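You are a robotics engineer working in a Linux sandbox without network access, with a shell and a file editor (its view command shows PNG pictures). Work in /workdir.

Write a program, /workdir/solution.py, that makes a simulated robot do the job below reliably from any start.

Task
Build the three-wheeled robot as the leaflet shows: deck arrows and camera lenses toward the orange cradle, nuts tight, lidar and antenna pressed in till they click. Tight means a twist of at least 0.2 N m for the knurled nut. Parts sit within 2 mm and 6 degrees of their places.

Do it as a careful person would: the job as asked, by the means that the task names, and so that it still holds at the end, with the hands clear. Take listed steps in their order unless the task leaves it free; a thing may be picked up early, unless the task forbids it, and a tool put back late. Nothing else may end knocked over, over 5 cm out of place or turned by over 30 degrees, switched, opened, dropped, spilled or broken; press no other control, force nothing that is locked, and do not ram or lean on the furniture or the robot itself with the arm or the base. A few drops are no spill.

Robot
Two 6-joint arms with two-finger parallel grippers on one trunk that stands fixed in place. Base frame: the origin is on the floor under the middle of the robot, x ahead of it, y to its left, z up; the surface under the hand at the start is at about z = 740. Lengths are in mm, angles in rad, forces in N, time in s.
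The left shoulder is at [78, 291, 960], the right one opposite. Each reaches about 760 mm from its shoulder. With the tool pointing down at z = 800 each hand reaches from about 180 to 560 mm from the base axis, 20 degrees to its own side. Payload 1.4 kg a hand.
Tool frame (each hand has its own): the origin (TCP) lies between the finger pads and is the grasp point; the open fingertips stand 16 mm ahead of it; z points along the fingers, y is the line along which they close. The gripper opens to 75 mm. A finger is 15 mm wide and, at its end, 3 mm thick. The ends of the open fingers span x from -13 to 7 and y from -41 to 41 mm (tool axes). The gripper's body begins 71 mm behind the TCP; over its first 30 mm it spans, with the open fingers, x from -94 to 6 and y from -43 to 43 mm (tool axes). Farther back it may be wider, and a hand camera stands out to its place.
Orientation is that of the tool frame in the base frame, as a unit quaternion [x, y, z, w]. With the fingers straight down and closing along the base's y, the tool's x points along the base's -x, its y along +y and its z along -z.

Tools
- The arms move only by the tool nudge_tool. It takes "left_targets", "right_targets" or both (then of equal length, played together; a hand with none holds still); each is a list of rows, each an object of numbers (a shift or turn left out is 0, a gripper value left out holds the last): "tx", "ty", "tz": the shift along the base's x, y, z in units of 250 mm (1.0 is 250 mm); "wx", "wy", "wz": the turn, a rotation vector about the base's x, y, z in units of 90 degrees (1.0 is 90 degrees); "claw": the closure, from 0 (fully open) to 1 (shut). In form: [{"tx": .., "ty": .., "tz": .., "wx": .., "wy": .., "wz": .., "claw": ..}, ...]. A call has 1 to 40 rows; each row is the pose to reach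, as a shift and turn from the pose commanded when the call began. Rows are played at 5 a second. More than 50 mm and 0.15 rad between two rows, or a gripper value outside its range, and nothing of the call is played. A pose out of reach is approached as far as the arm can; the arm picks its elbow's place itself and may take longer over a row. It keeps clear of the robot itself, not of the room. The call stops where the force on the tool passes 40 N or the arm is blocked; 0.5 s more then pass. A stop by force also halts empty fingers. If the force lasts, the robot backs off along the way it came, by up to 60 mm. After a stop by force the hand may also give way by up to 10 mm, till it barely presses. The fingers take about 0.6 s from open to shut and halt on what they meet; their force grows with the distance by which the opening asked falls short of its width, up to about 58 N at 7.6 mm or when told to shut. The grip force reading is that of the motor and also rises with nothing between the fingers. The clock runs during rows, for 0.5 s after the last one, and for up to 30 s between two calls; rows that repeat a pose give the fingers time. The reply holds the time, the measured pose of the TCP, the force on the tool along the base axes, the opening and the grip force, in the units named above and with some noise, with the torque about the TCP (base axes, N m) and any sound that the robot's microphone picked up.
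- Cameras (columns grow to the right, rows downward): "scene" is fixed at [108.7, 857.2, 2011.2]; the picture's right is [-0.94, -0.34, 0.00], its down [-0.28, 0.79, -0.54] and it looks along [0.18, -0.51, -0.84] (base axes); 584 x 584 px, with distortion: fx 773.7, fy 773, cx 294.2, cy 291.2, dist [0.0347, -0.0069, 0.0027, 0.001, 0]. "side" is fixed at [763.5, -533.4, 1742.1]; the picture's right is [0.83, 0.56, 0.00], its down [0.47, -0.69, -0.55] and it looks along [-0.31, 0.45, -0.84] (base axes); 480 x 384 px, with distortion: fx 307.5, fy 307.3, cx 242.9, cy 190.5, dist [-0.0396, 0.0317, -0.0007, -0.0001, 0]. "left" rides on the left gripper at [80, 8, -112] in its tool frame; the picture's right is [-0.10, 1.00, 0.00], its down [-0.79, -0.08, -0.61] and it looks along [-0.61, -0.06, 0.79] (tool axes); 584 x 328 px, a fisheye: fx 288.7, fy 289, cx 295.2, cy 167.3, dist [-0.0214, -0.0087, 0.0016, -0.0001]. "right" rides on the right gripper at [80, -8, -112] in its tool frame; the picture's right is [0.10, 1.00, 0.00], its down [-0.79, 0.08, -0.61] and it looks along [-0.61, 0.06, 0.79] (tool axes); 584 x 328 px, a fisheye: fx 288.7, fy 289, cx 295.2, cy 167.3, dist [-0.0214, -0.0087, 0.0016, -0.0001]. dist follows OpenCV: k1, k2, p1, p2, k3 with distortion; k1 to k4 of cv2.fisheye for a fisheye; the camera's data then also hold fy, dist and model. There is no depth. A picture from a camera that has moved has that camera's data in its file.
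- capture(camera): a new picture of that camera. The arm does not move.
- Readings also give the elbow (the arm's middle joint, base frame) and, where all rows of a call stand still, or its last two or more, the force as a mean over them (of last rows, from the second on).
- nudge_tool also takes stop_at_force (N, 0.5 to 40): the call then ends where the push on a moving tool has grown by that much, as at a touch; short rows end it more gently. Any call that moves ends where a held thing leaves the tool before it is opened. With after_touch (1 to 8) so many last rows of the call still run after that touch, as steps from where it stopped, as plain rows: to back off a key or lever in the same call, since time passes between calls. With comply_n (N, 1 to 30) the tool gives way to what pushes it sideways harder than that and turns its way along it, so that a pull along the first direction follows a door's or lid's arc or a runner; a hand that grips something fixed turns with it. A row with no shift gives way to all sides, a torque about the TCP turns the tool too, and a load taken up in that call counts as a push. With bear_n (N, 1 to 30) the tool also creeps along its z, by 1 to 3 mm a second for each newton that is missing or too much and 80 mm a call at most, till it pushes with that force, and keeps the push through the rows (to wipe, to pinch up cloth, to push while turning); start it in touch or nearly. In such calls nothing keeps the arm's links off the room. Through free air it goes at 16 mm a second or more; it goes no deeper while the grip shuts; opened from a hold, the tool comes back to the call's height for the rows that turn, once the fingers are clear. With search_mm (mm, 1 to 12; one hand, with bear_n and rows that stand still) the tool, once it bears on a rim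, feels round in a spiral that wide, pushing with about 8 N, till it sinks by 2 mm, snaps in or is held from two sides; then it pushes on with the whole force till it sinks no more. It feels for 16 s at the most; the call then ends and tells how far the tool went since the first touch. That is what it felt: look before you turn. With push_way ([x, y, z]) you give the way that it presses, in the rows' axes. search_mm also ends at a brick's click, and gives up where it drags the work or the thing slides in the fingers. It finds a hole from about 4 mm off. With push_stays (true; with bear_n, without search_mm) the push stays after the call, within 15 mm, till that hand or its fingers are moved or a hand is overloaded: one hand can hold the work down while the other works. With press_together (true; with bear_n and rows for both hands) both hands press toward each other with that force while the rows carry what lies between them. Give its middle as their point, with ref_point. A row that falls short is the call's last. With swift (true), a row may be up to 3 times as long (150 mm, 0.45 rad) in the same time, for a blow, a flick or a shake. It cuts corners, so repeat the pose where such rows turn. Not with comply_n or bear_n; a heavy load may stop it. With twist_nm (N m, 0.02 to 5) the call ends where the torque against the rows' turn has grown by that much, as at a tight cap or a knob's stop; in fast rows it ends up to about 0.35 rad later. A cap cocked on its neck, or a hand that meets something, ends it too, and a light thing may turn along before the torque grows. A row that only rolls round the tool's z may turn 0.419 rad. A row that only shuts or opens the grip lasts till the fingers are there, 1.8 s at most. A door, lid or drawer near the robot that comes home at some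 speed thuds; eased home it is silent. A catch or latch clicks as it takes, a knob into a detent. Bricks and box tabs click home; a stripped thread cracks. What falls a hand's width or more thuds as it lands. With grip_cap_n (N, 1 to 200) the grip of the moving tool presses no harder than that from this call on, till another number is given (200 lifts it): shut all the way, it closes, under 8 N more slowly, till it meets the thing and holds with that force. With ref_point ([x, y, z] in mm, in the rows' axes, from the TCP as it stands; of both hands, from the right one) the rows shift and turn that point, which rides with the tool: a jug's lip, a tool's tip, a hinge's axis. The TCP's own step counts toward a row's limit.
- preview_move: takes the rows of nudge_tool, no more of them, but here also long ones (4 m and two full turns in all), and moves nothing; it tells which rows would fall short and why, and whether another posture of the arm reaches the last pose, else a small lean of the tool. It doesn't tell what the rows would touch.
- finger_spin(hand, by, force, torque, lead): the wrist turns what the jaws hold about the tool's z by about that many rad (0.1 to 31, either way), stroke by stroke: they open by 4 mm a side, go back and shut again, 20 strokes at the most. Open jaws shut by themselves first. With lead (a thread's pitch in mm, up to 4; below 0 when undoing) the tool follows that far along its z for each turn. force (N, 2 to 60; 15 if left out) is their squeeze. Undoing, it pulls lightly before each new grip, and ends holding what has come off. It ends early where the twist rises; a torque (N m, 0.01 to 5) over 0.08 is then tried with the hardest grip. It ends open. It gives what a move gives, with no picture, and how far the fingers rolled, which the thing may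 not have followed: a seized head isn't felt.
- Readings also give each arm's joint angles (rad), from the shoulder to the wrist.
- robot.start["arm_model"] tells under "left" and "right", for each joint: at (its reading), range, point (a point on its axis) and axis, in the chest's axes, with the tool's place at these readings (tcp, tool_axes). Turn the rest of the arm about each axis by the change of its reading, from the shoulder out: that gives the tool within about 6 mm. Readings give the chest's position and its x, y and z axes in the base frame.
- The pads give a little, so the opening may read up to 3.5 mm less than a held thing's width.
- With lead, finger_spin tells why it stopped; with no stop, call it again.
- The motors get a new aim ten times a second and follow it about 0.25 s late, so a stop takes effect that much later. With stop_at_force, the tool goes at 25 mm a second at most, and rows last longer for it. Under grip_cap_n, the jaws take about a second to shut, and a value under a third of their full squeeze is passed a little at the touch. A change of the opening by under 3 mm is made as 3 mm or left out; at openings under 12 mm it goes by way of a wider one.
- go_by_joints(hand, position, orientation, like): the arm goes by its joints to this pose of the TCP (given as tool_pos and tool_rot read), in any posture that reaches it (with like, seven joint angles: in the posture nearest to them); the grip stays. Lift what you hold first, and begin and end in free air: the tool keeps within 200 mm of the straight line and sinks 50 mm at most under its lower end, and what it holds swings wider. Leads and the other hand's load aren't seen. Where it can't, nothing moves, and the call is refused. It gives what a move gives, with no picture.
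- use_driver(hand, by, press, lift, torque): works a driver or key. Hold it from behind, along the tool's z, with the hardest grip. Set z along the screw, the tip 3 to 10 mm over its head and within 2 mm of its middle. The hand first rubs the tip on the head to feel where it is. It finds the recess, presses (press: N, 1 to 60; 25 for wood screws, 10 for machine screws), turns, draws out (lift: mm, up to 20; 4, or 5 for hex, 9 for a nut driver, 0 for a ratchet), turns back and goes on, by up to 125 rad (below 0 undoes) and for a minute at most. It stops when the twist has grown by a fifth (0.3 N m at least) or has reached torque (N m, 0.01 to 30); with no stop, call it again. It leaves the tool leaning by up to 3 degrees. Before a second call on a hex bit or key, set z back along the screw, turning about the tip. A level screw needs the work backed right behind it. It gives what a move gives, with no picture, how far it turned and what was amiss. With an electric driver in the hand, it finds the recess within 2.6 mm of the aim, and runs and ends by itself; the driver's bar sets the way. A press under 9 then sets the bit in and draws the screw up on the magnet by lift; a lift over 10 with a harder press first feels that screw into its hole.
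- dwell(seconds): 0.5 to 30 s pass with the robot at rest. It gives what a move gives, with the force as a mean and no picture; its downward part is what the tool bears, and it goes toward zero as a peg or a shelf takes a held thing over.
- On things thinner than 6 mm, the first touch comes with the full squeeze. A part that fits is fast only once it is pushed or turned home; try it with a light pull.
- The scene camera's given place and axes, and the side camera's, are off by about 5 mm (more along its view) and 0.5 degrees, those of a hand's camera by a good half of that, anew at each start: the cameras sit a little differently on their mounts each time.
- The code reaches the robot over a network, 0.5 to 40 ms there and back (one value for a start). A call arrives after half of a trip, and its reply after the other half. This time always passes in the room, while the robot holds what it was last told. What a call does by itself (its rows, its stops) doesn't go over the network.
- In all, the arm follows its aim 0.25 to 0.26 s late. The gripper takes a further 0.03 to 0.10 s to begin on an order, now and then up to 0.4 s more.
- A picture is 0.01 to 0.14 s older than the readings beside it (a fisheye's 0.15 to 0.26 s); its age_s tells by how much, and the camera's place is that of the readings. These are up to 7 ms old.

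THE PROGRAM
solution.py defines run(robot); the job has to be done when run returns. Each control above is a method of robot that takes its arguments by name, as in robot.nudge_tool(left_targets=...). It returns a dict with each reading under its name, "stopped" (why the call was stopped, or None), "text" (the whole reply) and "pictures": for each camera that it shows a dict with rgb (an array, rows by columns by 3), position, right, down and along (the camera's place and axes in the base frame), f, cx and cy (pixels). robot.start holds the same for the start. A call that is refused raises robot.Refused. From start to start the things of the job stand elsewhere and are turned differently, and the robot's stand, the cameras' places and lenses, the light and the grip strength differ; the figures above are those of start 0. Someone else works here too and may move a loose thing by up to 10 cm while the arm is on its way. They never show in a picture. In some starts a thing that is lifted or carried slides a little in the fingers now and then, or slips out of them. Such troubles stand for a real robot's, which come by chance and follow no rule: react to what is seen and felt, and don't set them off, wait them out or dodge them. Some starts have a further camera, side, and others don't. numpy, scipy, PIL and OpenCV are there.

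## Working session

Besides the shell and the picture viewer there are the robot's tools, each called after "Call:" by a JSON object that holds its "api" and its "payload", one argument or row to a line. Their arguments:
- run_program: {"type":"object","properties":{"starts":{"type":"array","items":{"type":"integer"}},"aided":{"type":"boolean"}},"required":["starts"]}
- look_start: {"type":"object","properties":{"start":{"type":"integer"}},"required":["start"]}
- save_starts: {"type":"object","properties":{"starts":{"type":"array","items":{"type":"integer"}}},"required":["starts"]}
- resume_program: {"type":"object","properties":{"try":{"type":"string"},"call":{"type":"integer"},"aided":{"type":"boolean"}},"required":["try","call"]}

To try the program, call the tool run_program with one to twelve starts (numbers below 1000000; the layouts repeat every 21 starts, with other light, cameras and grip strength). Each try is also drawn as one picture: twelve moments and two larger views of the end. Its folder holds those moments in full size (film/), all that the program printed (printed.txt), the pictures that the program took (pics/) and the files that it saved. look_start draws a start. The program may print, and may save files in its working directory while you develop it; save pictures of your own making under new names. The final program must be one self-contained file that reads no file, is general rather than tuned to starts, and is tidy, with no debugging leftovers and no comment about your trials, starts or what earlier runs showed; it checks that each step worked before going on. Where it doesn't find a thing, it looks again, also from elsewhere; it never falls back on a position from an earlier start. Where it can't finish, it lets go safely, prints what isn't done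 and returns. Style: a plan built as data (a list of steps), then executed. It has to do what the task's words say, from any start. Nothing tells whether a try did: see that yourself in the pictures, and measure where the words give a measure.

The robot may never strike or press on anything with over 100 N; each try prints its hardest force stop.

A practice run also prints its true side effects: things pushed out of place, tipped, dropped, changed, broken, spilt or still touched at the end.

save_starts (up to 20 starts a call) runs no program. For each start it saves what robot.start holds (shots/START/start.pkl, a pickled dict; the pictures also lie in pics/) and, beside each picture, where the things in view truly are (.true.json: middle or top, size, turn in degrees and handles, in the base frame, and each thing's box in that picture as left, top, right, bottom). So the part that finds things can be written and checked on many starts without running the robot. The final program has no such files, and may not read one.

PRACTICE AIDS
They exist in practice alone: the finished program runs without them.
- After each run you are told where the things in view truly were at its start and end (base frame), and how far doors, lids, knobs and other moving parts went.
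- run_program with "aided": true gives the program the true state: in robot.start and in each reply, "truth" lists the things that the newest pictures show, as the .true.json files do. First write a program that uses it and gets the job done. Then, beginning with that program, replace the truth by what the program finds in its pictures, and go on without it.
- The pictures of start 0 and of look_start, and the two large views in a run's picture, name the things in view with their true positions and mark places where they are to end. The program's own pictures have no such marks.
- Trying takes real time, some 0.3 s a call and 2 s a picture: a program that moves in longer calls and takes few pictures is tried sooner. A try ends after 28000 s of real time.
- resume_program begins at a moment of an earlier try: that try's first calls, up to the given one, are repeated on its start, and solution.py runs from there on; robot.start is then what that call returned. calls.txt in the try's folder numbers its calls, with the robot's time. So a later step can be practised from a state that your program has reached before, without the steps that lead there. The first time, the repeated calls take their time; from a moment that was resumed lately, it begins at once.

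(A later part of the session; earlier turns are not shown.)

```bash
cd /workdir; cat src/d_vision.py
```

```text
# ---------------------------------------------------------------- pictures

class Picture:
    """One picture with its lens, and with what the arms hid from it."""

    def __init__(self, camera, data):
        self.camera, self.rgb = camera, np.asarray(data["rgb"])
        self.focal = np.array([data["f"], data.get("fy", data["f"])])
        self.centre = np.array([data["cx"], data["cy"]])
        self.fisheye = data.get("model") == "fisheye"
        self.dist = np.asarray(data.get("dist", np.zeros(5)), float)
        u, _, v = np.linalg.svd(np.array([data["right"], data["down"], data["along"]], float).T)
        self.read_pose = pose(u @ v, data["position"])
        self.size = np.array(self.rgb.shape[1::-1])
        self.tones = self.posture = None
        self.fingers, self.hands, self.links = [], [], np.zeros((0, 4))

    def balance(self, bench_colour):
        smooth = cv2.GaussianBlur(self.rgb.astype(np.float32), (0, 0), 0.6)
        self.tones = (smooth / bench_colour @ TO_TONES).astype(np.float32)

    def pixels(self, points):
        """Pixels of points that are given in the camera's frame."""
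        k = self.dist
        if self.fisheye:
            off = np.hypot(points[..., 0], points[..., 1]) + 1e-9
            angle = np.minimum(np.arctan2(off, points[..., 2]), 1.4)
            flat = points[..., :2] * (angle * np.polyval([*k[3::-1], 1], angle ** 2) / off)[..., None]
        else:
            x, y = (np.clip(points[..., i] / np.maximum(points[..., 2], 1e-3), -1.3, 1.3) for i in (0, 1))
            r2 = x * x + y * y
            gain = np.polyval([k[4], k[1], k[0], 1], r2)
            flat = np.stack([x * gain + 2 * k[2] * x * y + k[3] * (r2 + 2 * x * x),
                             y * gain + k[2] * (r2 + 2 * y * y) + 2 * k[3] * x * y], -1)
        return flat * self.focal + self.centre

    def rays(self, pixels):
        matrix = np.array([[self.focal[0], 0, self.centre[0]], [0, self.focal[1], self.centre[1]], [0, 0, 1]])
        undo = cv2.fisheye.undistortPoints if self.fisheye else cv2.undistortPoints
        flat = undo(np.ascontiguousarray(pixels, float).reshape(-1, 1, 2), matrix, self.dist)[:, 0]
        return unit(np.c_[flat, np.ones(len(flat))])

    def shows(self, pixels, border=3, vignette=True):
        inside = ((pixels > border) & (pixels < self.size - 1 - border)).all(-1)
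        if self.fisheye and vignette:
            inside &= norm((pixels - self.centre) / self.focal, axis=-1) < 0.98
        return inside


def sample(image, pixels):
    """The image's values at a two-dimensional array of pixels."""
    pixels = np.asarray(pixels, np.float32)
    return cv2.remap(image, pixels[..., 0], pixels[..., 1], cv2.INTER_LINEAR, borderMode=cv2.BORDER_REPLICATE)


def explained(seen, expected, material):
    """Like likeness, but a face may also lie in shadow, or something unknown may cover it."""
    plain = (material == MATERIAL["bench"]) | (material == MATERIAL["fixture"])
    dimmed = expected - np.where(plain, 0.24, 0.45)[..., None].astype(np.float32) * np.array([1, 0, 0], np.float32)
    shadow = np.where(plain, MATERIAL["shadow"], material)
    anything = 2.6 - 8 * (abs(seen[..., 1]) + abs(seen[..., 2])).clip(0, 0.3)
    return np.maximum(np.maximum(likeness(seen, expected, material), likeness(seen, dimmed, shadow) - 1), anything)


# ---------------------------------------------------------------- what is known, and how well

# How far the joints truly are from their readings, as mean and spread in degrees: a fixed zero, sag for
# each N m of load, play against the last motion, and a rest that follows no rule.
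JOINT_ERRORS = {
    "zero": ((0, 0, 0, 0, 0, 0), (0.6, 0.6, 0.7, 2.6, 2.2, 2.6)),
    "sag": ((0, 0.03, 0, 0.7, 1.0, 0), (0, 0.04, 0.08, 0.3, 0.6, 0)),
    "play": ((-0.15, -0.04, -0.03, -0.25, -0.1, -0.25), (0.07, 0.07, 0.07, 0.2, 0.1, 0.15)),
    "rest": ((0, 0, 0, 0, 0, 0), (0.08, 0.08, 0.1, 0.25, 0.15, 0.15)),
}
EDGE_COUNT, EDGE_NOISE = 30, 0.45
GRAIN = 0.65  # Close up, edges are measured in steps of this length, and not in pixels.


class Belief:
    """A Kalman filter over named blocks of six numbers, each a pose or a plain vector."""

    def __init__(self):
        self.values, self.slots, self.cov = {}, {}, np.zeros((0, 0))

    def copy(self):
        twin = Belief()
        twin.values, twin.slots, twin.cov = dict(self.values), dict(self.slots), self.cov.copy()
        return twin

    def span(self, name):
        return slice(6 * self.slots[name], 6 * self.slots[name] + 6)

    def put(self, name, value, cov, follows=None):
        """(Re)defines a block whose error is noise of this covariance plus a linear map of other blocks' errors."""
        if name not in self.slots:
            self.slots[name] = min(set(range(len(self.slots) + 1)) - set(self.slots.values()))
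            self.cov = np.pad(self.cov, (0, max(0, 6 * self.slots[name] + 6 - len(self.cov))))
        mapping = self.matrix(follows or {})
        cross, span = mapping @ self.cov, self.span(name)
        self.cov[span], self.cov[:, span] = cross, cross.T
        self.cov[span, span] = cross @ mapping.T + cov
        self.values[name] = value

    def loosen(self, name, cov):
        self.cov[self.span(name), self.span(name)] += cov

    def drop(self, name):
        self.slots.pop(name, None)
        self.values.pop(name, None)

    def matrix(self, parts):
        out = np.zeros((6, len(self.cov)))
        for name, part in parts.items():
            out[:, self.span(name)] += part
        return out

    def observe(self, matrix, surprise, noise):
        """Takes in a measurement of a linear map of the error."""
        cross = self.cov @ matrix.T
        gain = cross @ np.linalg.inv(matrix @ cross + noise)
        self.values = self.stepped(self.values, gain @ surprise)
        self.cov -= gain @ cross.T

    def stepped(self, values, step):
        return {name: twisted(value, step[self.span(name)]) if value.ndim == 2 else value + step[self.span(name)]
                for name, value in values.items()}


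@dataclass(eq=False)
class Body:
    """A rigid thing. Its pose is a block of the belief, in the base frame or in that of the hand that holds it."""
    kind: str
    shape: Shape
    hand: str = None
    seated: bool = False


@dataclass
class Posture:
    """An arm as it was read, and the factors by which the blocks of its error model turn its joints."""
    hand: str
    joints: np.ndarray
    tool: np.ndarray
    factors: dict


@dataclass
class Edges:
    """Points on a body's visible edges, with the edges found across each of them in a picture."""
    index: np.ndarray
    pixels: np.ndarray
    normals: np.ndarray
    slopes: np.ndarray
    steps: np.ndarray
    filters: np.ndarray
    trust: np.ndarray
    offsets: np.ndarray = None
    scores: np.ndarray = None


class Sight:
    """Keeps the belief about arms, cameras and bodies, and corrects it from pictures."""

    def __init__(self):
        self.belief, self.bodies, self.postures, self.openings = Belief(), [], {}, {}
        self.bench_colours, self.station = {}, shift(470, 0, BENCH)
        self.random = np.random.default_rng(1)
        self.fingers = {}
        for hand in HANDS:
            for block, (mean, sigma) in JOINT_ERRORS.items():
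                self.belief.put((hand, block), radians(mean), np.diag(radians(sigma) ** 2))
            self.belief.put((hand, "base"), pose(at=arm_base(hand)) @ turn("y", radians(-0.85)), spread(8, 8, 3, 0.4, 0.5, 0.1))
            self.belief.put((hand, "mount"), np.eye(4), spread(1.8, 1.8, 3.5, 0.25, 0.25, 0.25))
            self.fingers[hand] = [Body(kind, SHAPES[kind], hand) for kind in ("finger+", "finger-", "palm")]
        self.add("trunk", np.eye(4), np.zeros((6, 6)))

    # ---- arms and cameras

    def read(self, hand, joints, opening):
        """Takes in an arm's readings. The part of its error that follows no rule fades as its joints move."""
        old = self.postures.get(hand)
        play = np.zeros(6)
        if old:
            travel = joints - old.joints
            travel *= abs(travel) > 0.0015
            play = np.clip(old.factors[hand, "play"] + travel / 0.004, -1, 1)
            keep = np.exp(-abs(travel) / 0.25 - norm(travel) / 1.0 - 0.05 * (travel != 0))
            block = hand, "rest"
            self.belief.put(block, self.belief.values[block] * keep,
                            np.diag(radians(JOINT_ERRORS["rest"][1]) ** 2 * (1 - keep ** 2)), {block: np.diag(keep)})
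        self.postures[hand] = Posture(hand, joints, tool_at(hand, joints), self.factors(hand, joints, play))
        self.openings[hand] = opening
        for body, side in zip(self.fingers[hand], (0.5, -0.5, 0)):
            self.belief.put(body, shift(y=side * opening), spread(0.1, 0.3, 0.1, 0.02, 0.02, 0.02))

    @staticmethod
    def factors(hand, joints, play):
        return {(hand, "zero"): np.ones(6), (hand, "sag"): gravity_load(hand, joints),
                (hand, "play"): play, (hand, "rest"): np.ones(6)}

    def joint_error(self, factors):
        return sum(self.belief.values[block] * factor for block, factor in factors.items())

    def take(self, camera, data):
        picture = Picture(camera, data)
        if camera in HANDS:
            now = self.postures[camera]
            rest = camera, "rest"
            self.belief.put(picture, self.belief.values[rest], np.diag(radians([0.02] * 6) ** 2), {rest: np.eye(6)})
            factors = {picture if block == rest else block: factor for block, factor in now.factors.items()}
            picture.posture = Posture(camera, now.joints, picture.read_pose, factors)
            picture.fingers = [(body.shape, inverse(picture.read_pose) @ now.tool @ self.belief.values[body])
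                               for body in self.fingers[camera]]
        elif camera not in self.belief.values:
            self.belief.put(camera, np.eye(4), spread(5, 5, 8, 0.5, 0.5, 0.5))
        others = [hand for hand in HANDS if hand != camera]
        picture.hands = [(body.shape, self.where(body)) for hand in others for body in self.fingers[hand]]
        picture.links = np.vstack([link_balls(hand, self.joints(hand)) for hand in others])
        picture.balance(self.bench_colour(picture))
        return picture

    def bench_colour(self, picture):
        pixels = np.stack(np.meshgrid(*(np.arange(6, n, 12) for n in picture.size)), -1).reshape(-1, 2)
        pixels = pixels[picture.shows(pixels)]
        _, material, _ = self.cast(picture, picture.rays(pixels))
        colours = picture.rgb[pixels[:, 1], pixels[:, 0]][material == MATERIAL["bench"]].astype(float)
        if len(colours) > 40:
            level = colours.sum(1)
            middling = (level >= np.percentile(level, 35)) & (level <= np.percentile(level, 70))
            self.bench_colours[picture.camera] = np.median(colours[middling], axis=0) + 1
        return self.bench_colours.get(picture.camera, np.full(3, 125.0))

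    def true_frame(self, posture, local=np.eye(4)):
        """Where a frame that rides on the tool truly is, and how that depends on the blocks."""
        joints = posture.joints + self.joint_error(posture.factors)
        frame = tool_at(posture.hand, joints) @ inverse(tool_at(posture.hand, posture.joints)) @ posture.tool
        stand, base = self.stand(posture.hand), (posture.hand, "base")
        slopes = twist_axes(stand) @ jacobian(posture.hand, joints, (frame @ local)[:3, 3])
        parts = {block: slopes * factor for block, factor in posture.factors.items()}
        return stand @ frame, {**parts, base: twist_at((stand @ frame @ local - self.belief.values[base])[:3, 3])}

    def stand(self, hand):
        """Takes poses from where the arm should stand to where it does."""
        return self.belief.values[hand, "base"] @ pose(at=-arm_base(hand))

    def joints(self, hand):
        """The arm's true joint angles."""
        return self.postures[hand].joints + self.joint_error(self.postures[hand].factors)

    def linked(self, thing):
        """Pose of a body or of a picture's camera in the base frame, and its slopes by the blocks."""
        if isinstance(thing, Picture):
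            block = (thing.camera, "mount") if thing.posture else thing.camera
            local = self.belief.values[block]
            parent, parts = self.true_frame(thing.posture, local) if thing.posture else (thing.read_pose, {})
        else:
            block, local = thing, self.belief.values[thing]
            parent, parts = self.true_frame(self.postures[thing.hand], local) if thing.hand else (np.eye(4), {})
        return parent @ local, {**parts, block: twist_axes(parent)}

    def where(self, thing):
        return self.linked(thing)[0]

    def tool(self, hand):
        return self.true_frame(self.postures[hand])[0]

    def relation(self, body, other):
        """Matrix from the belief's error to the body's twist against another thing, about the body's origin."""
        (frame, parts), (other_frame, other_parts) = self.linked(body), self.linked(other)
        offset = frame[:3, 3] - other_frame[:3, 3]
        return self.belief.matrix(parts) - twist_at(offset) @ self.belief.matrix(other_parts)

    # ---- bodies

    def add(self, kind, frame, cov, follows=None):
        body = Body(kind, SHAPES[kind])
        self.bodies.append(body)
        self.belief.put(body, frame, cov, follows)
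        return body

    def forget(self, thing):
        self.belief.drop(thing)
        if thing in self.bodies:
            self.bodies.remove(thing)

    def attach(self, body, hand, grasp):
        """The pads centre a part and turn it square to them; along them it stays as it was."""
        slip = twist_between(np.eye(4), inverse(self.tool(hand)) @ self.where(body) @ grasp) * (1, 0, 1, 0, 1, 0)
        body.hand = hand
        self.belief.put(body, twisted(np.eye(4), slip) @ inverse(grasp), np.zeros((6, 6)))
        self.loosen_grip(body, spread(1.2, 0.4, 1.2, 1.5, 2, 1.5))

    def loosen_grip(self, body, cov):
        lever = twist_at(self.belief.values[body][:3, 3])
        self.belief.loosen(body, lever @ cov @ lever.T)

    def release(self, body, cov):
        frame, parts = self.linked(body)
        body.hand = None
        self.belief.put(body, frame, cov, parts)

    def tie(self, body, base, frame, cov):
        """Takes the body to be at this frame, give or take the covariance, and to share the errors of the base."""
        base_frame, parts = self.linked(base)
        lever = twist_at(frame[:3, 3] - base_frame[:3, 3])
        self.belief.put(body, frame, cov, {block: lever @ part for block, part in parts.items()})

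    def nudge(self, bodies, step, cov):
        """Takes these bodies to have moved as one by this step, give or take a twist about the first."""
        origin, levers = self.where(bodies[0])[:3, 3], np.zeros((len(self.belief.cov), 6))
        for body in bodies:
            levers[self.belief.span(body)] = twist_at(self.where(body)[:3, 3] - origin)
            self.belief.values[body] = pose(at=step) @ self.belief.values[body]
        self.belief.cov += levers @ cov @ levers.T

    def on_bench(self, points, margin=5):
        spot = carry(inverse(self.station), points)[..., :2]
        return ((spot > BENCH_AREA[0] + margin) & (spot < BENCH_AREA[1] - margin)).all(-1)

    def cast(self, picture, rays, skip=None):
        """Depth, material and normal that each ray of the picture should meet."""
        camera = self.where(picture)
        origin, ways = camera[:3, 3], rays @ camera[:3, :3].T
        depth = np.where(ways[:, 2] < -0.01, (BENCH - origin[2]) / np.minimum(ways[:, 2], -0.01), 1e5)
        spots = origin + ways * depth[:, None]
        beside_trunk = (spots[:, 0] < 205) & (abs(spots[:, 1]) < 460)
        material = np.select([~self.on_bench(spots), beside_trunk], [MATERIAL["unknown"], MATERIAL["gloom"]], MATERIAL["bench"])
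        normal = np.tile(UP, (len(rays), 1))
        toward = picture.links[:, :3] - origin
        along = ways @ toward.T
        covered = (((toward ** 2).sum(1) - along ** 2 < (picture.links[:, 3] + 12) ** 2) & (along > 0)).any(1)
        depth[covered], material[covered] = 1, MATERIAL["unknown"]
        scene = [(body.shape, self.where(body)) for body in self.bodies if body is not skip] + picture.hands
        if picture.posture:
            unmounted = camera @ inverse(self.belief.values[picture.camera, "mount"])
            scene += [(shape, unmounted @ local) for shape, local in picture.fingers]
        for shape, frame in scene:
            toward = carry(frame, shape.middle) - origin
            along = ways @ toward
            near = np.flatnonzero((toward @ toward - along ** 2 < shape.radius ** 2) & (along > -shape.radius))
            if len(near):
                far, stuff, facing = shape.hit(carry(inverse(frame), origin), ways[near] @ frame[:3, :3])
                closer = far < depth[near]
                near = near[closer]
                depth[near], material[near], normal[near] = far[closer], stuff[closer], facing[closer] @ frame[:3, :3].T
        return depth, material, normal

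    def presence(self, picture, body):
        """How much better the picture's colours agree with the body than with its absence, and over how many pixels."""
        shape, frame, camera = body.shape, self.where(body), self.where(picture)
        relative = inverse(camera) @ frame
        points = carry(relative, shape.skin)
        rays, depth, pixels = unit(points), norm(points, axis=1), picture.pixels(points)
        facing = -(shape.skin_normals @ relative[:3, :3].T * rays).sum(1)
        seen = np.flatnonzero((facing > 0.1) & picture.shows(pixels))
        if len(seen):
            seen = seen[self.cast(picture, rays[seen])[0] > depth[seen] - 2]
        if not len(seen):
            return 0.0, 0.0
        found = shades(sample(picture.tones, pixels[None, seen])[0])
        _, behind, normal = self.cast(picture, rays[seen], body)
        material = shape.skin_materials[seen]
        gain = (likeness(found, shades(lit(material, shape.skin_normals[seen] @ frame[2, :3])), material)
                - explained(found, shades(lit(behind, normal[:, 2])), behind))
        area = shape.skin_areas()[seen] * facing[seen] * (picture.focal[0] / depth[seen]) ** 2
        return np.clip(gain, -4, 6) @ area / area.sum(), area.sum()

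    # ---- fitting a body to a picture

    def edges(self, picture, body, most=320):
        """The body's edges that the picture should show, with the step in tones that is expected across each."""
        shape, frame, camera = body.shape, self.where(body), self.where(picture)
        relative = inverse(camera) @ frame
        toward = shape.edge_points - inverse(relative)[:3, 3]
        front = [(faces * toward).sum(1) < 0 for faces in shape.edge_faces]
        index = np.flatnonzero(np.where(shape.edge_round, front[0] != front[1], front[0] | front[1]))
        points = carry(relative, shape.edge_points[index])
        pixels = picture.pixels(points)
        ways = picture.pixels(points + 0.2 * shape.edge_ways[index] @ relative[:3, :3].T) - pixels
        seen = np.flatnonzero(picture.shows(pixels) & (norm(ways, axis=1) * norm(points, axis=1) > 0.05 * picture.focal[0]))
        grain = np.clip(GRAIN * picture.focal[0] / norm(points, axis=1), 1, 3)[:, None]
        cells = np.c_[pixels[seen] // (2.5 * np.median(grain)), np.arctan2(ways[seen, 1], ways[seen, 0]) % np.pi // 0.8]
        seen = seen[np.unique(cells, axis=0, return_index=True)[1]]
        seen = self.random.permutation(seen)[:3 * most]
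        if len(seen):
            seen = seen[self.cast(picture, unit(points[seen]))[0] > norm(points[seen], axis=1) - 0.7][:int(1.4 * most)]
        if len(seen) < 6:
            return None
        index, points, pixels, grain = index[seen], points[seen], pixels[seen], grain[seen]
        normals = unit(ways[seen])[:, ::-1] * (1, -1) * grain
        beside = pixels + np.array([-1.6, -0.3, 0.3, 1.6])[:, None, None] * normals
        depth, material, facing = (a.reshape(4, len(seen), *a.shape[1:]) for a in self.cast(picture, picture.rays(beside)))
        tones = lit(material, facing[..., 2])
        steps = tones[2] - tones[1]
        varies = np.hypot(*(MATERIAL_TABLE[material[1:3], 3] * tones[1:3, :, 0] + 0.05))
        filters = steps / np.c_[varies, [0.12] * len(seen), [0.12] * len(seen)] ** 2
        trust = np.sqrt((filters * steps).sum(1))
        trust[(material == MATERIAL["rubber"]).any(0)] *= 0.3
        real = (material[1] != material[2]) | ((facing[1] * facing[2]).sum(1) < 0.8) | (abs(depth[1] - depth[2]) > 6)
        clutter = norm(tones[0] - tones[1], axis=1) + norm(tones[3] - tones[2], axis=1)
        usable = real & (clutter < 0.6 * norm(steps, axis=1) + 0.05)
        gripper = material == MATERIAL["gripper"]
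        usable &= gripper[1] != gripper[2] if body.kind.startswith("finger") else ~gripper.any(0)
        gradient = np.stack([(picture.pixels(points + 0.1 * way) - pixels) * 10 for way in camera[:3, :3]], -1)
        gradient = (gradient * normals[..., None]).sum(1) / grain ** 2
        slopes = np.c_[gradient, np.cross(carry(camera, points) - frame[:3, 3], gradient)]
        keep = np.flatnonzero(usable)[:most]
        if len(keep) < 6:
            return None
        return Edges(*(a[keep] for a in (index, pixels, normals, slopes, steps, filters, trust)))

    @staticmethod
    def search(picture, edges, reach):
        """Finds the likeliest few edges across each point."""
        offsets = np.arange(-reach - 1.5, reach + 1.6, 0.5)
        line = edges.pixels[:, None] + offsets[:, None] * edges.normals[:, None]
        along = (edges.normals[:, ::-1] * (1, -1))[:, None]
        profile = sum(sample(picture.tones, line + k * along) for k in (-1, 0, 1)) / 3
        change = profile[:, 4:] - profile[:, :-4]
        sure = edges.trust > 0.9
        expected = np.maximum((edges.filters * edges.steps).sum(1), 1e-6)
        response = np.where(sure[:, None], (change * edges.filters[:, None]).sum(2) / (0.5 * expected[:, None]),
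                            abs(change[..., 0]) / 0.2)
        before, middle, after = response[:, :-2], response[:, 1:-1], response[:, 2:]
        peak = (middle > before) & (middle >= after) & (middle > 0.12) & picture.shows(line[:, 3:-3], 1)
        exact = offsets[3:-3] + 0.25 * (after - before) / np.maximum(2 * middle - before - after, 1e-6)
        score = np.where(peak, np.tanh(1.6 * middle), 0)
        best = np.argsort(-score / (1 + (exact / (1.5 * reach)) ** 2), axis=1)[:, :3 if reach < 8 else 5]
        edges.offsets = np.clip(np.take_along_axis(exact, best, 1), -99, 99)
        edges.scores = np.take_along_axis(score, best, 1)

    def match(self, edges, cov, reach):
        """The twist that best lays the edges on those found: information, its gradient and the share matched."""
        weight = np.clip(edges.trust / 2, 0.25, 1)
        weight *= min(1, EDGE_COUNT / weight.sum())
        root = np.linalg.cholesky(cov)
        slopes = edges.slopes @ root

        def agree(guesses, width):
            misses = edges.offsets - (guesses @ slopes.T)[..., None]
            fits = edges.scores / (1 + (misses / width) ** 2) ** 2
            best = fits.argmax(-1)[..., None]
            fits, misses = (np.take_along_axis(a, best, -1)[..., 0] for a in (fits, misses))
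            return fits * weight, misses, 2 * fits @ weight - (guesses ** 2).sum(1) / 2

        guesses = np.zeros((1, 6))
        if reach > 6:
            tried = self.random.normal(size=(40 * int(reach), 6))
            guesses = np.vstack([guesses, tried[np.argsort(-agree(tried, max(2, reach / 6))[2])[:int(reach)]]])
        for width in np.r_[np.geomspace(max(2.5, reach / 5), 1.3, 8), 1.3, 1.3]:
            fits, misses, _ = agree(guesses, width)
            fits = fits / (EDGE_NOISE * width / 1.3) ** 2
            guesses = guesses + np.linalg.solve(np.einsum("gn,ni,nj->gij", fits, slopes, slopes, optimize=True) + np.eye(6),
                                                ((fits * misses) @ slopes - guesses)[..., None])[..., 0]
        fits, misses, merit = agree(guesses, 1.3)
        best = merit.argmax()
        share = agree(guesses[best:best + 1], 2.0)[0].sum() / weight.sum()
        weighted = edges.slopes.T * fits[best] / EDGE_NOISE ** 2
        return weighted @ edges.slopes, weighted @ (misses[best] + slopes @ guesses[best]), share

    def fit(self, picture, body, least=0.45):
        """Corrects the belief by the body's edges in the picture, if at least that share of them is found.

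        Gives the share, 0 if it is less, and None where the picture shows too little of the body.
        """
        belief = self.belief
        prior, step, slack = belief.values, np.zeros(len(belief.cov)), np.inf
        for _ in range(5):
            edges = self.edges(picture, body)
            if edges is None:
                belief.values = prior
                return None
            relation = self.relation(body, picture)
            cross = belief.cov @ relation.T
            cov, done = relation @ cross + spread(0.02, 0.02, 0.02, 0.01, 0.01, 0.01), relation @ step
            unsure = np.sqrt(np.percentile(((edges.slopes @ cov) * edges.slopes).sum(1), 80))
            if min(slack, unsure) > 7:
                step, slack = cross @ np.linalg.solve(cov, Canvas(self, picture, body).align(self, body, cov)), 4
                belief.values = belief.stepped(prior, step)
                continue
            slack = min(slack, unsure)
            reach = np.ceil(2.8 * slack + 2.5)
            self.search(picture, edges, reach)
            information, gradient, share = self.match(edges, cov * (slack / unsure) ** 2, reach)
            gain = cross @ np.linalg.inv(np.eye(6) + information @ cov)
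            step, slack = gain @ (gradient + information @ done), 1.2
            belief.values = belief.stepped(prior, step)
            if np.percentile(abs(edges.slopes @ (relation @ step - done)), 90) < 1.2:
                break
        if not body.kind.startswith("finger"): note("   fit", picture.camera, body.kind, share, len(edges.index), self.presence(picture, body), "moved", relation @ step * np.repeat([1, 57.3], 3), "sd", np.sqrt(np.diag(cov)) * np.repeat([1, 57.3], 3))  #dbg
        if share < least:
            belief.values = prior
            return 0.0
        belief.cov -= gain @ information @ cross.T
        belief.cov = (belief.cov + belief.cov.T) / 2
        return share
```

```bash
cd /workdir; cat src/e_search.py; cat dev/m_main.py dev/build.py dev/m_x2.py; cat n
```

```text
# ---------------------------------------------------------------- finding bodies

class Canvas:
    """A picture, with how well the bodies known so far explain each of its pixels."""

    def __init__(self, sight, picture, skip=None):
        self.picture, self.shades, self.skip = picture, shades(picture.tones), skip
        self.grid = np.stack(np.meshgrid(*(np.arange(0.5, n, 2) for n in picture.size)), -1)
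        self.rays = picture.rays(self.grid)
        self.shown = picture.shows(self.grid)
        self.layers = np.dstack([self.shades, np.zeros(self.shades.shape[:2], np.float32)])
        self.depth = np.zeros(self.shown.shape, np.float32)
        self.bench = np.zeros(self.shown.shape, bool)
        self.paint(sight)

    def paint(self, sight, body=None):
        """Works out what to expect, all over or round one body."""
        self.camera = sight.where(self.picture)
        low, high = np.zeros(2, int), np.array(self.shown.shape[::-1])
        if body:
            pixels = self.picture.pixels(carry(inverse(self.camera) @ sight.where(body), body.shape.edge_points)) / 2
            low, high = np.maximum(low, pixels.min(0).astype(int) - 4), np.minimum(high, pixels.max(0).astype(int) + 5)
        if (high <= low).any():
            return
        part, full = np.s_[low[1]:high[1], low[0]:high[0]], np.s_[2 * low[1]:2 * high[1], 2 * low[0]:2 * high[0]]
        rays = self.rays.reshape(*self.shown.shape, 3)[part]
        depth, material, normal = sight.cast(self.picture, rays.reshape(-1, 3), self.skip)
        depth, material = depth.reshape(rays.shape[:2]), material.reshape(rays.shape[:2])
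        self.depth[part] = cv2.erode(depth.astype(np.float32), np.ones((3, 3))) * self.shown[part]
        self.bench[part] = ~np.isin(material, [MATERIAL[name] for name in ("unknown", "gripper", "paper")])
        seen = self.shades[full]
        expected = np.dstack([shades(lit(material, normal[:, 2].reshape(depth.shape))), material]).astype(np.float32)
        expected = np.pad(expected.repeat(2, 0).repeat(2, 1), ((2, 2), (2, 2), (0, 0)), "edge")
        beside = [expected[i:i + seen.shape[0], j:j + seen.shape[1]] for i, j in ((2, 2), (0, 0), (0, 4), (4, 0), (4, 4))]
        best = explained(seen, beside[0][..., :3], beside[0][..., 3].astype(int))
        for other in beside[1:]:
            differs = abs(other - beside[0]).max(2) > 0.1
            best[differs] = np.maximum(best[differs], explained(seen[differs], other[differs, :3], other[differs, 3].astype(int)))
        self.layers[full + (3,)] = best

    def clues(self, material):
        """Rays (in the base frame) of the pixels that look like this material and are not explained, with weights."""
        layers = self.layers[:2 * self.shown.shape[0]:2, :2 * self.shown.shape[1]:2]
        best = np.max([likeness(layers[..., :3], shades(lit(material, np.array(upness))), material) for upness in (0.0, 1.0)], 0)
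        gain = np.clip(best - layers[..., 3] - 1, 0, 3) * (self.bench & (self.depth > 60))
        index = np.flatnonzero(gain)
        return self.rays[index] @ self.camera[:3, :3].T, gain.ravel()[index] * self.depth.ravel()[index] / self.picture.focal[0]

    def gains(self, shape, frames, count):
        """For each pose of the shape, the gain in log likelihood over the pixels that it would cover, and their number.

        The fewer points of its skin are used, the rougher the poses are taken to be, and the less a mismatch costs.
        """
        relative = (inverse(self.camera) @ frames).astype(np.float32)
        out = np.zeros((2, len(frames)))
        middles = relative[:, :3, :3] @ shape.middle + relative[:, :3, 3]
        reach = 1.3 * shape.radius * self.picture.focal[0] / norm(middles, axis=1)
        near = np.flatnonzero(self.picture.shows(self.picture.pixels(middles), -reach[:, None], False))
        if len(near):
            turned = np.swapaxes(relative[near, :3, :3], 1, 2)
            points = shape.skin[:count].astype(np.float32) @ turned + relative[near, None, :3, 3]
            depth, pixels = norm(points, axis=2), self.picture.pixels(points)
            facing = -(shape.skin_normals[:count].astype(np.float32) @ turned * points).sum(2) / depth
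            free = cv2.remap(self.depth, *np.moveaxis(pixels / 2 - 0.25, 2, 0).astype(np.float32), cv2.INTER_NEAREST)
            area = np.maximum(facing, 0) * (free > depth - 12) * (self.picture.focal[0] / np.maximum(depth, 250)) ** 2
            area *= shape.skin_areas(count)
            seen, material = sample(self.layers, pixels), shape.skin_materials[:count]
            expected = shades(lit(material, frames[near, 2, :3] @ shape.skin_normals[:count].T))
            gain = np.clip(likeness(seen[..., :3], expected, material) - seen[..., 3], -min(4, count / 40), 6)
            out[:, near] = (gain * area).sum(1), area.sum(1)
        return out

    def align(self, sight, body, cov):
        """The twist, of those that this covariance allows, that best lays the body on its colours."""
        frame, root, random = sight.where(body), np.linalg.cholesky(cov), sight.random

        def merit(crowd):
            gain, area = self.gains(body.shape, twisted(frame, crowd @ root.T), 250)
            return gain - 0.02 * np.median(area) * (crowd ** 2).sum(1)

        crowd = random.normal(size=(500, 6)) * random.uniform(0.5, 1.6, (500, 1))
        crowd = crowd[np.argsort(-merit(crowd))[:60]]
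        for _ in range(24):
            a, b, c = (random.permutation(crowd) for _ in range(3))
            crowd = np.vstack([crowd, a + random.uniform(0.2, 0.9, (60, 1)) * (b - c)])
            crowd = crowd[np.argsort(-merit(crowd))[:60]]
        return root @ crowd[0]


class Search:
    """Looks for bodies in several pictures at once, by trying poses against the colours that are still unexplained."""

    def __init__(self, sight, pictures):
        self.sight, self.random = sight, sight.random
        self.canvases = [Canvas(sight, picture) for picture in pictures]

    def merit(self, kind, frames, count):
        """Gain of each pose, in which a tilt or a place above the bench counts a little against it, and gain per pixel."""
        gain, area = sum(canvas.gains(SHAPES[kind], frames, count) for canvas in self.canvases)
        lift = self.lift(kind, frames)
        tilt = np.arccos(np.clip(frames[:, 2, :3] @ KINDS[kind].stances[:, 2, :3].T, -1, 1)).min(1)
        doubt = 0.02 * np.minimum(lift, 4) + 0.002 * lift + 0.05 * (tilt / KINDS[kind].tilts) ** 2
        inside = self.sight.on_bench(frames[:, :3, 3], -30)
        return np.where(inside, gain - np.minimum(abs(gain), 10000) * doubt, -np.inf), gain / np.maximum(area, 1)

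    @staticmethod
    def lift(kind, frames):
        return (frames[:, 2, :3] @ SHAPES[kind].corners.T).min(1) + frames[:, 2, 3] - BENCH

    def guesses(self, kind, material, count, stances):
        """Poses that put a point of this material on an unexplained pixel of its colour."""
        shape = SHAPES[kind]
        clues = [canvas.clues(material) for canvas in self.canvases]
        weights = np.concatenate([weight for _, weight in clues]).astype(float)
        if not len(weights):
            return np.zeros((0, 4, 4))
        pick = self.random.choice(len(weights), count, p=weights / weights.sum())
        ways = np.vstack([way for way, _ in clues])[pick]
        origins = np.repeat([canvas.camera[:3, 3] for canvas in self.canvases], [len(way) for way, _ in clues], 0)[pick]
        frames = turn("z", KINDS[kind].swing * self.random.uniform(-1, 1, count)) @ self.random.choice(stances, count)
        raised = self.random.exponential(8 if len(stances) < 4 else 30, count) * (self.random.random(count) < 0.3)
        frames[:, 2, 3] = KINDS[kind].raised * raised - self.lift(kind, frames)
        choices = self.random.choice(np.flatnonzero(shape.skin_materials == material), (count, 4))
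        facing = np.einsum("nij,nkj,ni->nk", frames[:, :3, :3], shape.skin_normals[choices], ways)
        points = np.einsum("nij,nj->ni", frames[:, :3, :3], shape.skin[choices[np.arange(count), facing.argmin(1)]])
        run = (frames[:, 2, 3] + points[:, 2] - origins[:, 2]) / np.minimum(ways[:, 2], -0.05)
        frames[:, :2, 3] = (origins + ways * run[:, None] - points)[:, :2]
        return frames

    def shaken(self, kind, frames, size, count):
        """So many poses near each of these, the first being the pose itself."""
        shape, known = SHAPES[kind], KINDS[kind]
        sigma = np.array([shape.radius, shape.radius, 25 * known.raised, 5 * known.tilts, 5 * known.tilts, 1.5]) * size
        twists = self.random.normal(size=(len(frames), count, 6)) * sigma * (self.random.random((len(frames), count, 6)) < 0.6)
        twists[:, 0] = 0
        twists, frames = twists.reshape(-1, 6), frames.repeat(count, 0)
        out = self.turned(kind, frames, spin(twists[:, 3:]))
        out[:, :3, 3] += twists[:, :3]
        lift = self.lift(kind, out)
        out[:, 2, 3] -= np.where((lift < 0) | (self.random.random(len(out)) < 0.2) & twists.any(1), lift, 0)
        return out

    @staticmethod
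    def turned(kind, frames, rotations):
        middle = SHAPES[kind].middle
        turned = rotations @ frames[..., :3, :3]
        return pose(turned, frames[..., :3, 3] + (frames[..., :3, :3] - turned) @ middle)

    def refined(self, kind, frames, rounds):
        for keep, size, count in rounds:
            tried = self.shaken(kind, frames[:keep], size, 28)
            merit = self.merit(kind, tried, count)[0].reshape(-1, 28)
            frames = tried.reshape(-1, 28, 4, 4)[np.arange(len(merit)), merit.argmax(1)][np.argsort(-merit.max(1))]
        return frames

    def distinct(self, kind, frames, apart, angle, count):
        """The first few of these poses that differ from all before them in place or, turns that don't matter aside, in angle."""
        chosen = frames[:1]
        for frame in frames[1:]:
            likeness = np.einsum("nij,kij->nk", chosen[:, :3, :3], (frame @ KINDS[kind].turns)[:, :3, :3]).max(1)
            near = norm(chosen[:, :3, 3] - frame[:3, 3], axis=1) < apart
            if len(chosen) < count and not (near & (likeness > 1 + 2 * np.cos(angle))).any():
                chosen = np.concatenate([chosen, frame[None]])
        return chosen

    def candidates(self, kind, tumbled=False, barred=()):
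        """The likeliest few poses of one more body of this kind, each with its gain in all and per pixel."""
        known, radius = KINDS[kind], SHAPES[kind].radius
        stances, areas = np.concatenate([known.stances, TUMBLES]) if tumbled else known.stances, SHAPES[kind].material_areas
        materials = np.flatnonzero((areas > 0.08 * areas.max()) & (np.arange(len(areas)) != MATERIAL["unknown"]))
        frames = np.concatenate([self.guesses(kind, material, 1400 // len(materials), stances) for material in materials])
        for place in barred:
            frames = frames[norm(frames[:, :3, 3] - place, axis=1) > 1.5 * radius]
        if not len(frames):
            return []
        frames = self.distinct(kind, frames[np.argsort(-self.merit(kind, frames, 48)[0])[:300]], radius, 0.9, 18)
        frames = self.refined(kind, frames, [(18, 0.25, 64), (14, 0.15, 96)])
        frames = self.refined(kind, self.distinct(kind, frames, radius / 2, 0.4, 6), [(6, 0.1, 128), (6, 0.05, 200)])
        if len(known.turns) < len(ROUND):
            turns, first = turn("z", np.linspace(-1, 1, 90) * known.swing), frames[0, :3, :3]
            around = np.concatenate([self.turned(kind, frames[:1], axes @ turns[:, :3, :3] @ axes.T) for axes in (np.eye(3), first)])
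            around = around[np.argsort(-self.merit(kind, around, 400)[0])]
            frames = np.concatenate([frames[:4], self.distinct(kind, around, radius, 0.4, 4)])
        frames = self.refined(kind, frames, [(8, 0.06, 300), (6, 0.04, 400)])
        frames = self.refined(kind, self.distinct(kind, frames, radius / 2, 0.4, 4), [(4, 0.025, 400), (4, 0.015, 400)])
        return [found for found in zip(frames, *self.merit(kind, frames, 700)) if found[1] > 40 and found[2] > 0.1]

    def fitted(self, kind, frame, most):
        """Adds a body and fits it to the pictures that show it best; gives it with the share of its edges that they show."""
        known, size = KINDS[kind], 2 + SHAPES[kind].radius / 40
        tilt = np.degrees(known.tilts)
        body = self.sight.add(kind, frame, spread(size, size, 0.1 + 3 * known.raised, tilt, tilt, 4))
        areas = np.array([canvas.gains(body.shape, frame[None], 100)[1, 0] for canvas in self.canvases])
        shares = [self.sight.fit(self.canvases[k].picture, body, 0.33) for k in np.argsort(-areas)[:most] if areas[k] > 15]
        shares = [share for share in shares if share is not None]
        return body, sum(shares) / (len(shares) + 0.2)

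    def find(self, kind):
        """Adds the body of this kind whose colours and edges are likeliest to the belief; None if there is no likely one."""
        sight, barred = self.sight, []
        for attempt in range(3):
            tried = []
            for frame, gain, per_pixel in self.candidates(kind, attempt == 1, barred if attempt == 2 else ()):
                before = sight.belief.copy()
                body, share = self.fitted(kind, frame, 4)
                tried.append((share + 0.1 * np.log(gain), share, sight.where(body)))
                note("  candidate", kind, frame[:3, 3], gain, per_pixel, share)  #dbg
                barred.append(frame[:3, 3])
                sight.forget(body)
                sight.belief = before
                if share > 0.66:
                    break
            _, share, frame = max(tried, key=lambda trial: trial[0], default=(0, 0, None))
            if share > 0.36:
                body, _ = self.fitted(kind, frame, 8)
                for canvas in self.canvases:
                    canvas.paint(sight, body)
                return body
        return None
RESUME = None; FIRST = 0; LAST = 19
def resume(run, n):
    import glob
    _TAPE.base = n
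    eyes = thaw(open(glob.glob(f"/workdir/runs/{run}*/state_{n}.bin")[0], "rb").read())
    for k, v in dict(clicks=0, still=False).items(): eyes.rig.__dict__.setdefault(k, v)
    for h, arm in eyes.rig.arms.items(): arm.__dict__.setdefault('friction', Friction(h))
    return eyes
def dev_main(robot):
    if RESUME: eyes = resume(*RESUME)
    else:
        eyes = Eyes(Rig(robot))
        eyes.calibrate(); eyes.survey(); checkpoint(eyes, "surveyed")
    hands = Hands(eyes)
    for k, step in list(enumerate(PLAN))[FIRST:LAST]:
        note("=== STEP", k, step.kind)
        hands.place(step); checkpoint(eyes, f"done {k}")
#!/usr/bin/env python
"""build.py            -> final solution.py (no #dbg lines)
build.py MAIN.py [k=v] -> dev solution.py with tail and dev_main from MAIN.py"""
import sys,glob,re
src="\n\n".join(open(f).read().strip("\n")+"\n" for f in sorted(glob.glob('/workdir/src/*.py')))
if len(sys.argv)<2:
    src="".join(l for l in src.splitlines(True) if not l.rstrip().endswith('#dbg'))
else:
    src+=open('/workdir/dev/tail.py').read()+"\n"+open(sys.argv[1]).read()+"\n"+"".join(a+"\n" for a in sys.argv[2:])
compile(src,'solution.py','exec')
open('/workdir/solution.py','w').write(src); print('built',src.count("\n"),'lines')
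exec(open("/workdir/dev/m_main.py").read())
TIGHT = 0.75
def dev_main(robot):
    eyes = resume("013", 41); hands = Hands(eyes); rig = eyes.rig
    try: hands.place(PLAN[13])
    except Trouble as t:
        note("TROUBLE", t); arm = rig.arms["right"]; arm.grip(42); arm.rise(50)
    note([a.friction.factors for a in eyes.rig.arms.values()])
    body = eyes.parts("antenna")[0]; step = PLAN[16]
    move = hands.planner.plan(body, *hands.seat_frames(step), 24); note(move.arm.hand, move.width, move.final, move.grasp)
    hands.pick(body, move); arm = move.arm
    travel(arm, arm.joints_for(shift(z=30) @ hands.tool_for(body, move.target))); hands.check_hold(arm)
    for c in hands.watch(arm, step, arm.joints[None]): eyes.shoot(c)
    checkpoint(eyes)
#!/bin/bash
# n [run] [grep -v pattern]: short notes of a run
d=$(ls -d /workdir/runs/${1:-}* | tail -1); echo $d; grep -v " fit \|candidate\|found ${2:+\\|$2}" $d/notes.txt | sed 's/  */ /g' | cut -c1-${W:-200}
```

```bash
cd /workdir; W=200 ./n 024 | grep -n -E "turned|creep|height" | sed -n 1,70p | cut -c1-210
```

```text
20:[89 71s] turned 0 10 M (0.00 0.10 0.07) F (-6.20 -5.80 0.30) 26.20 19.00 lag [ 0.39 2.03 -2.08 2.17 1.22 2.21] off [0.18 1.37 0.84]
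21:[91 78s] turned 1 10 M (-0.02 0.13 0.11) F (-6.40 -6.10 -0.30) 26.40 15.60 lag [ 0.42 1.09 -0.35 0.86 1.32 1.8 ] off [0.28 1.53 1.08]
22:[93 83s] turned 2 10 M (0.00 0.14 0.06) F (-4.80 -5.50 -0.40) 26.40 15.10 lag [ 0.39 1.7 -1.4 1.73 1.23 2.19] off [-0.07 1.69 0.66]
23:[96 88s] height 4.60
24:[97 92s] turned 3 10 M (0.00 0.14 0.07) F (-5.90 -5.30 -0.80) 26.40 14.90 lag [ 0.34 1.84 -1.49 1.55 1.54 2.32] off [0.44 1.32 0.69]
25:[99 97s] turned 4 10 M (0.03 0.10 0.08) F (-6.60 -6.50 -0.60) 26.20 14.90 lag [ 0.27 1.61 -1.09 1.46 1.31 2.18] off [ 0.94 1.89 -0.34]
26:[101 104s] turned 5 10 M (-0.01 0.16 0.05) F (-6.50 -6.70 -0.10) 26.20 15.00 lag [ 0.37 1.61 -0.78 1.24 1.39 2.35] off [-0.23 1.91 -1.39]
27:[104 108s] height 3.30
28:[105 111s] turned 6 10 M (0.00 0.16 0.11) F (-6.30 -5.30 0.40) 26.20 15.40 lag [ 0.29 1.76 -1.14 1.39 1.65 2.24] off [ 1.09 2.03 -0.97]
29:[107 118s] turned 7 10 M (0.04 0.10 0.07) F (-6.80 -6.90 -0.60) 26.40 14.70 lag [ 0.36 2.34 -2.7 2.47 1.61 2.46] off [1.62 0.71 0.53]
30:[109 124s] turned 8 10 M (0.00 0.15 0.08) F (-6.90 -6.50 0.10) 26.20 14.80 lag [ 0.39 1.77 -1.63 1.79 1.49 2.08] off [0.97 1.38 0.84]
31:[112 129s] height 2.11
32:[113 132s] turned 9 10 M (-0.02 0.10 0.08) F (-6.10 -5.70 0.40) 26.20 14.90 lag [ 0.22 2.03 -1.44 1.33 1.37 1.66] off [ 0.63 1.36 -1.6 ]
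33:[115 138s] turned 10 10 M (-0.02 0.12 0.06) F (-5.80 -6.00 0.80) 26.20 14.70 lag [ 0.42 1.77 -1.69 1.72 0.97 2.17] off [-0.51 0.43 1.56]
34:[117 143s] turned 11 10 M (0.01 0.16 0.07) F (-7.00 -5.80 0.60) 26.20 15.30 lag [ 0.46 1.9 -1.98 2.02 1.39 2.35] off [0.31 0.73 1.58]
35:[120 147s] height 0.97
36:[121 151s] turned 12 10 M (-0.01 0.11 0.08) F (-4.20 -4.40 0.30) 26.40 14.90 lag [ 0.23 1.41 -0.6 1.08 1.36 2.1 ] off [ 1.6 2.09 -0.56]
37:[123 155s] creep 5 0.34 M (-0.12 0.01 0.10)
38:[124 156s] creep 6 0.30 M (-0.01 -0.08 0.07)
39:[125 157s] creep 7 0.26 M (0.04 0.06 0.10)
40:[126 158s] creep 8 0.22 M (-0.01 0.05 0.12)
41:[127 160s] creep 9 0.17 M (-0.05 0.08 0.10)
42:[128 161s] turned 13 10 M (0.00 0.15 0.07) F (-5.90 -5.70 0.10) 26.20 14.70 lag [ 0.4 1.93 -2. 2.26 1.69 2.87] off [1.39 1.59 0.97]
43:[130 165s] creep 1 0.09 M (0.01 -0.07 0.07)
44:[131 166s] creep 2 0.05 M (-0.03 -0.09 0.08)
45:[132 167s] turned 14 3 M (0.03 0.06 0.25) F (7.10 3.30 1.70) 26.40 15.00 lag [ 0.56 -1.9 0.81 -1.26 2.19 4.59] off [ 0.3 -0.07 -0.3 ]
46:[135 169s] height -0.35
47:[136 171s] turned 15 1 M (0.04 -0.02 0.33) F (7.50 3.90 1.50) 25.80 22.50 lag [ 0.28 -1.68 0.74 -0.89 1.05 3.1 ] off [-1.7 -0.7 -1.67]
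48:[138 173s] turned 16 1 M (0.05 0.05 0.31) F (8.00 3.80 0.90) 25.80 27.10 lag [ 0.5 -2.11 1.01 -1.05 1.46 2.76] off [-0.2 -0.71 -0.03]
49:[140 175s] turned 17 1 M (0.00 0.05 0.35) F (8.50 3.70 1.30) 25.80 27.30 lag [ 0.52 -2.09 1.02 -1.05 1.48 2.86] off [-0.27 -0.81 -0.21]
50:[143 178s] height -0.71
51:[144 179s] turned 18 1 M (0.04 0.04 0.30) F (7.70 3.00 0.40) 25.70 37.10 lag [ 0.45 -1.8 0.45 -0.5 1.34 2.8 ] off [-0.26 -0.79 0.12]
52:[146 182s] turned 19 1 M (-0.03 0.08 0.38) F (8.40 3.70 0.60) 26.00 49.40 lag [ 0.37 -2.25 1.1 -0.93 1.54 3.49] off [-1.3 -1.13 1.19]
53:[148 184s] turned 20 1 M (-0.04 0.14 0.37) F (8.80 4.40 1.30) 26.00 50.10 lag [ 0.29 -2.38 1.51 -1.26 1.66 3.93] off [-2.53 -1.18 0.89]
54:[151 186s] height -0.79
55:[152 188s] turned 21 1 M (-0.05 0.06 0.37) F (7.70 4.90 1.80) 25.80 50.30 lag [ 0.24 -2.31 1.1 -0.86 1.69 3.86] off [-2.65 -0.93 2.06]
56:[154 190s] turned 22 1 M (-0.01 0.05 0.39) F (8.00 4.70 1.70) 26.00 50.00 lag [ 0.22 -2.38 1.42 -1.28 1.21 3.88] off [-1.56 -1.07 1.05]
57:[156 192s] turned 23 1 M (-0.01 0.09 0.41) F (7.90 3.70 0.90) 26.00 49.90 lag [ 0.29 -2.28 1.12 -0.96 1.47 4.03] off [-1.57 -1.21 1.55]
58:[159 194s] height -0.82
59:[160 196s] turned 24 1 M (-0.01 0.04 0.38) F (8.50 4.10 0.70) 26.00 45.10 lag [ 0.31 -2.18 0.96 -0.81 1.6 3.68] off [-1.81 -0.89 1.55]
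60:[162 198s] turned 25 1 M (-0.03 0.09 0.39) F (9.40 4.00 1.30) 26.00 50.00 lag [ 0.17 -2.26 1.23 -0.95 1.53 3.91] off [-3.04 -1.02 1.38]
61:[164 201s] turned 26 1 M (0.00 0.05 0.44) F (7.90 3.00 0.20) 26.00 49.50 lag [ 0.14 -2.38 1.28 -1.05 1.24 3.86] off [-2.11 -0.86 1.95]
62:[167 203s] height -0.60
63:[168 204s] turned 27 1 M (0.00 0.04 0.38) F (7.90 3.90 0.20) 26.00 49.80 lag [ 0.2 -2.29 1.29 -1.03 1.44 3.85] off [-2.64 -1.06 1.22]
64:[170 207s] turned 28 1 M (-0.03 0.08 0.42) F (8.50 4.80 1.70) 26.00 49.60 lag [ 0.16 -2.04 1.09 -0.89 1.38 3.74] off [-3.27 -1. 0.18]
65:[172 210s] turned 29 1 M (0.00 0.08 0.39) F (8.50 3.80 1.10) 26.00 49.80 lag [ 0.11 -2.24 1.28 -0.9 1.48 3.73] off [-3.81 -1.07 1.19]
66:[175 212s] height -0.68
67:[176 213s] turned 30 1 M (-0.07 0.17 0.40) F (9.40 4.10 1.00) 26.00 50.00 lag [ 0.1 -2.64 2.23 -1.75 1.34 3.74] off [-3.76 -1.21 0.35]
68:[178 216s] turned 31 1 M (-0.01 0.04 0.37) F (9.20 3.60 1.50) 26.00 49.80 lag [ 0.21 -2.22 1.45 -1.3 1.46 3.73] off [-2.93 -0.7 0.04]
69:[180 218s] turned 32 1 M (-0.03 0.08 0.38) F (8.10 3.20 1.80) 26.00 50.00 lag [ 0.19 -1.92 1.02 -0.86 1.47 3.73] off [-3.5 -0.98 -0.43]
70:[183 221s] height -0.58
71:[184 222s] turned 33 1 M (-0.03 0.07 0.37) F (9.00 4.40 1.00) 25.80 50.20 lag [ 0.1 -2.54 1.45 -0.94 1.52 3.72] off [-3.25 -1.06 2.89]
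72:[186 224s] turned 34 1 M (-0.05 0.08 0.38) F (8.60 3.60 1.00) 26.00 50.20 lag [ 0.17 -2.03 1.32 -1.23 1.24 3.61] off [-3.11 -0.83 -0.98]
73:[188 227s] turned 35 1 M (-0.02 0.05 0.39) F (8.60 3.80 1.30) 26.00 49.90 lag [ 0.28 -2.14 1.13 -1.03 1.48 3.83] off [-2.16 -0.97 0.4 ]
74:[191 229s] height -0.49
75:[192 231s] turned 36 1 M (-0.02 0.09 0.39) F (7.70 4.50 0.30) 26.00 49.60 lag [ 0.16 -2.15 1.13 -0.87 1.41 3.92] off [-3.05 -1.11 0.94]
76:[194 233s] turned 37 1 M (0.00 0.05 0.41) F (7.60 3.70 -0.60) 26.00 50.10 lag [ 0.27 -2.13 1.01 -0.9 1.47 4.02] off [-2.02 -1.1 0.9 ]
77:[196 236s] turned 38 1 M (-0.04 0.07 0.35) F (8.70 3.80 0.20) 26.00 49.90 lag [ 0.2 -2.23 1.28 -1.1 1.5 3.88] off [-2.84 -0.81 0.84]
78:[199 238s] height -0.44
79:[200 240s] turned 39 1 M (-0.03 0.07 0.41) F (8.40 3.60 1.30) 26.00 50.10 lag [ 0.2 -2.47 1.64 -1.29 1.46 3.81] off [-2.7 -1.18 1.24]
80:[202 243s] turned 40 1 M (-0.03 0.07 0.39) F (7.30 4.50 0.60) 26.00 50.20 lag [ 0.27 -1.87 0.62 -0.59 1.47 4.01] off [-2.15 -1.05 0.43]
81:[204 245s] turned 41 1 M (0.00 0.03 0.39) F (9.40 4.10 0.50) 26.00 49.90 lag [ 0.12 -2.03 0.65 -0.4 1.24 3.59] off [-2.54 -0.93 1.89]
82:[207 248s] height -0.36
83:[208 249s] turned 42 1 M (-0.04 0.11 0.41) F (8.10 3.30 2.10) 26.00 49.40 lag [ 0.05 -1.78 0.63 -0.37 1.36 3.69] off [-4.17 -0.95 0.47]
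84:[210 252s] turned 43 1 M (-0.05 0.09 0.42) F (7.40 4.10 0.60) 26.00 49.40 lag [ 0.17 -1.98 0.89 -0.81 1.45 3.89] off [-2.96 -0.68 0.5 ]
85:[212 254s] turned 44 1 M (-0.03 0.07 0.42) F (8.80 4.40 1.40) 26.00 50.20 lag [ 0.12 -2.26 1.16 -0.82 1.47 3.79] off [-3.23 -0.93 1.81]
86:[215 256s] height -0.48
87:[216 258s] turned 45 1 M (-0.01 0.08 0.38) F (8.80 4.60 1.00) 26.00 49.90 lag [ 0.19 -1.94 0.78 -0.64 1.51 4.05] off [-2.98 -0.99 0.66]
88:[218 261s] turned 46 1 M (0.00 0.03 0.40) F (9.00 2.80 1.00) 26.00 49.60 lag [ 0.27 -2.16 0.91 -0.82 1.46 3.87] off [-1.62 -0.83 1.46]
89:[220 263s] turned 47 1 M (-0.02 0.05 0.40) F (8.70 4.40 1.60) 26.00 49.90 lag [ 0.21 -2.18 0.9 -0.71 1.34 3.8 ] off [-1.83 -1.03 1.82]
```

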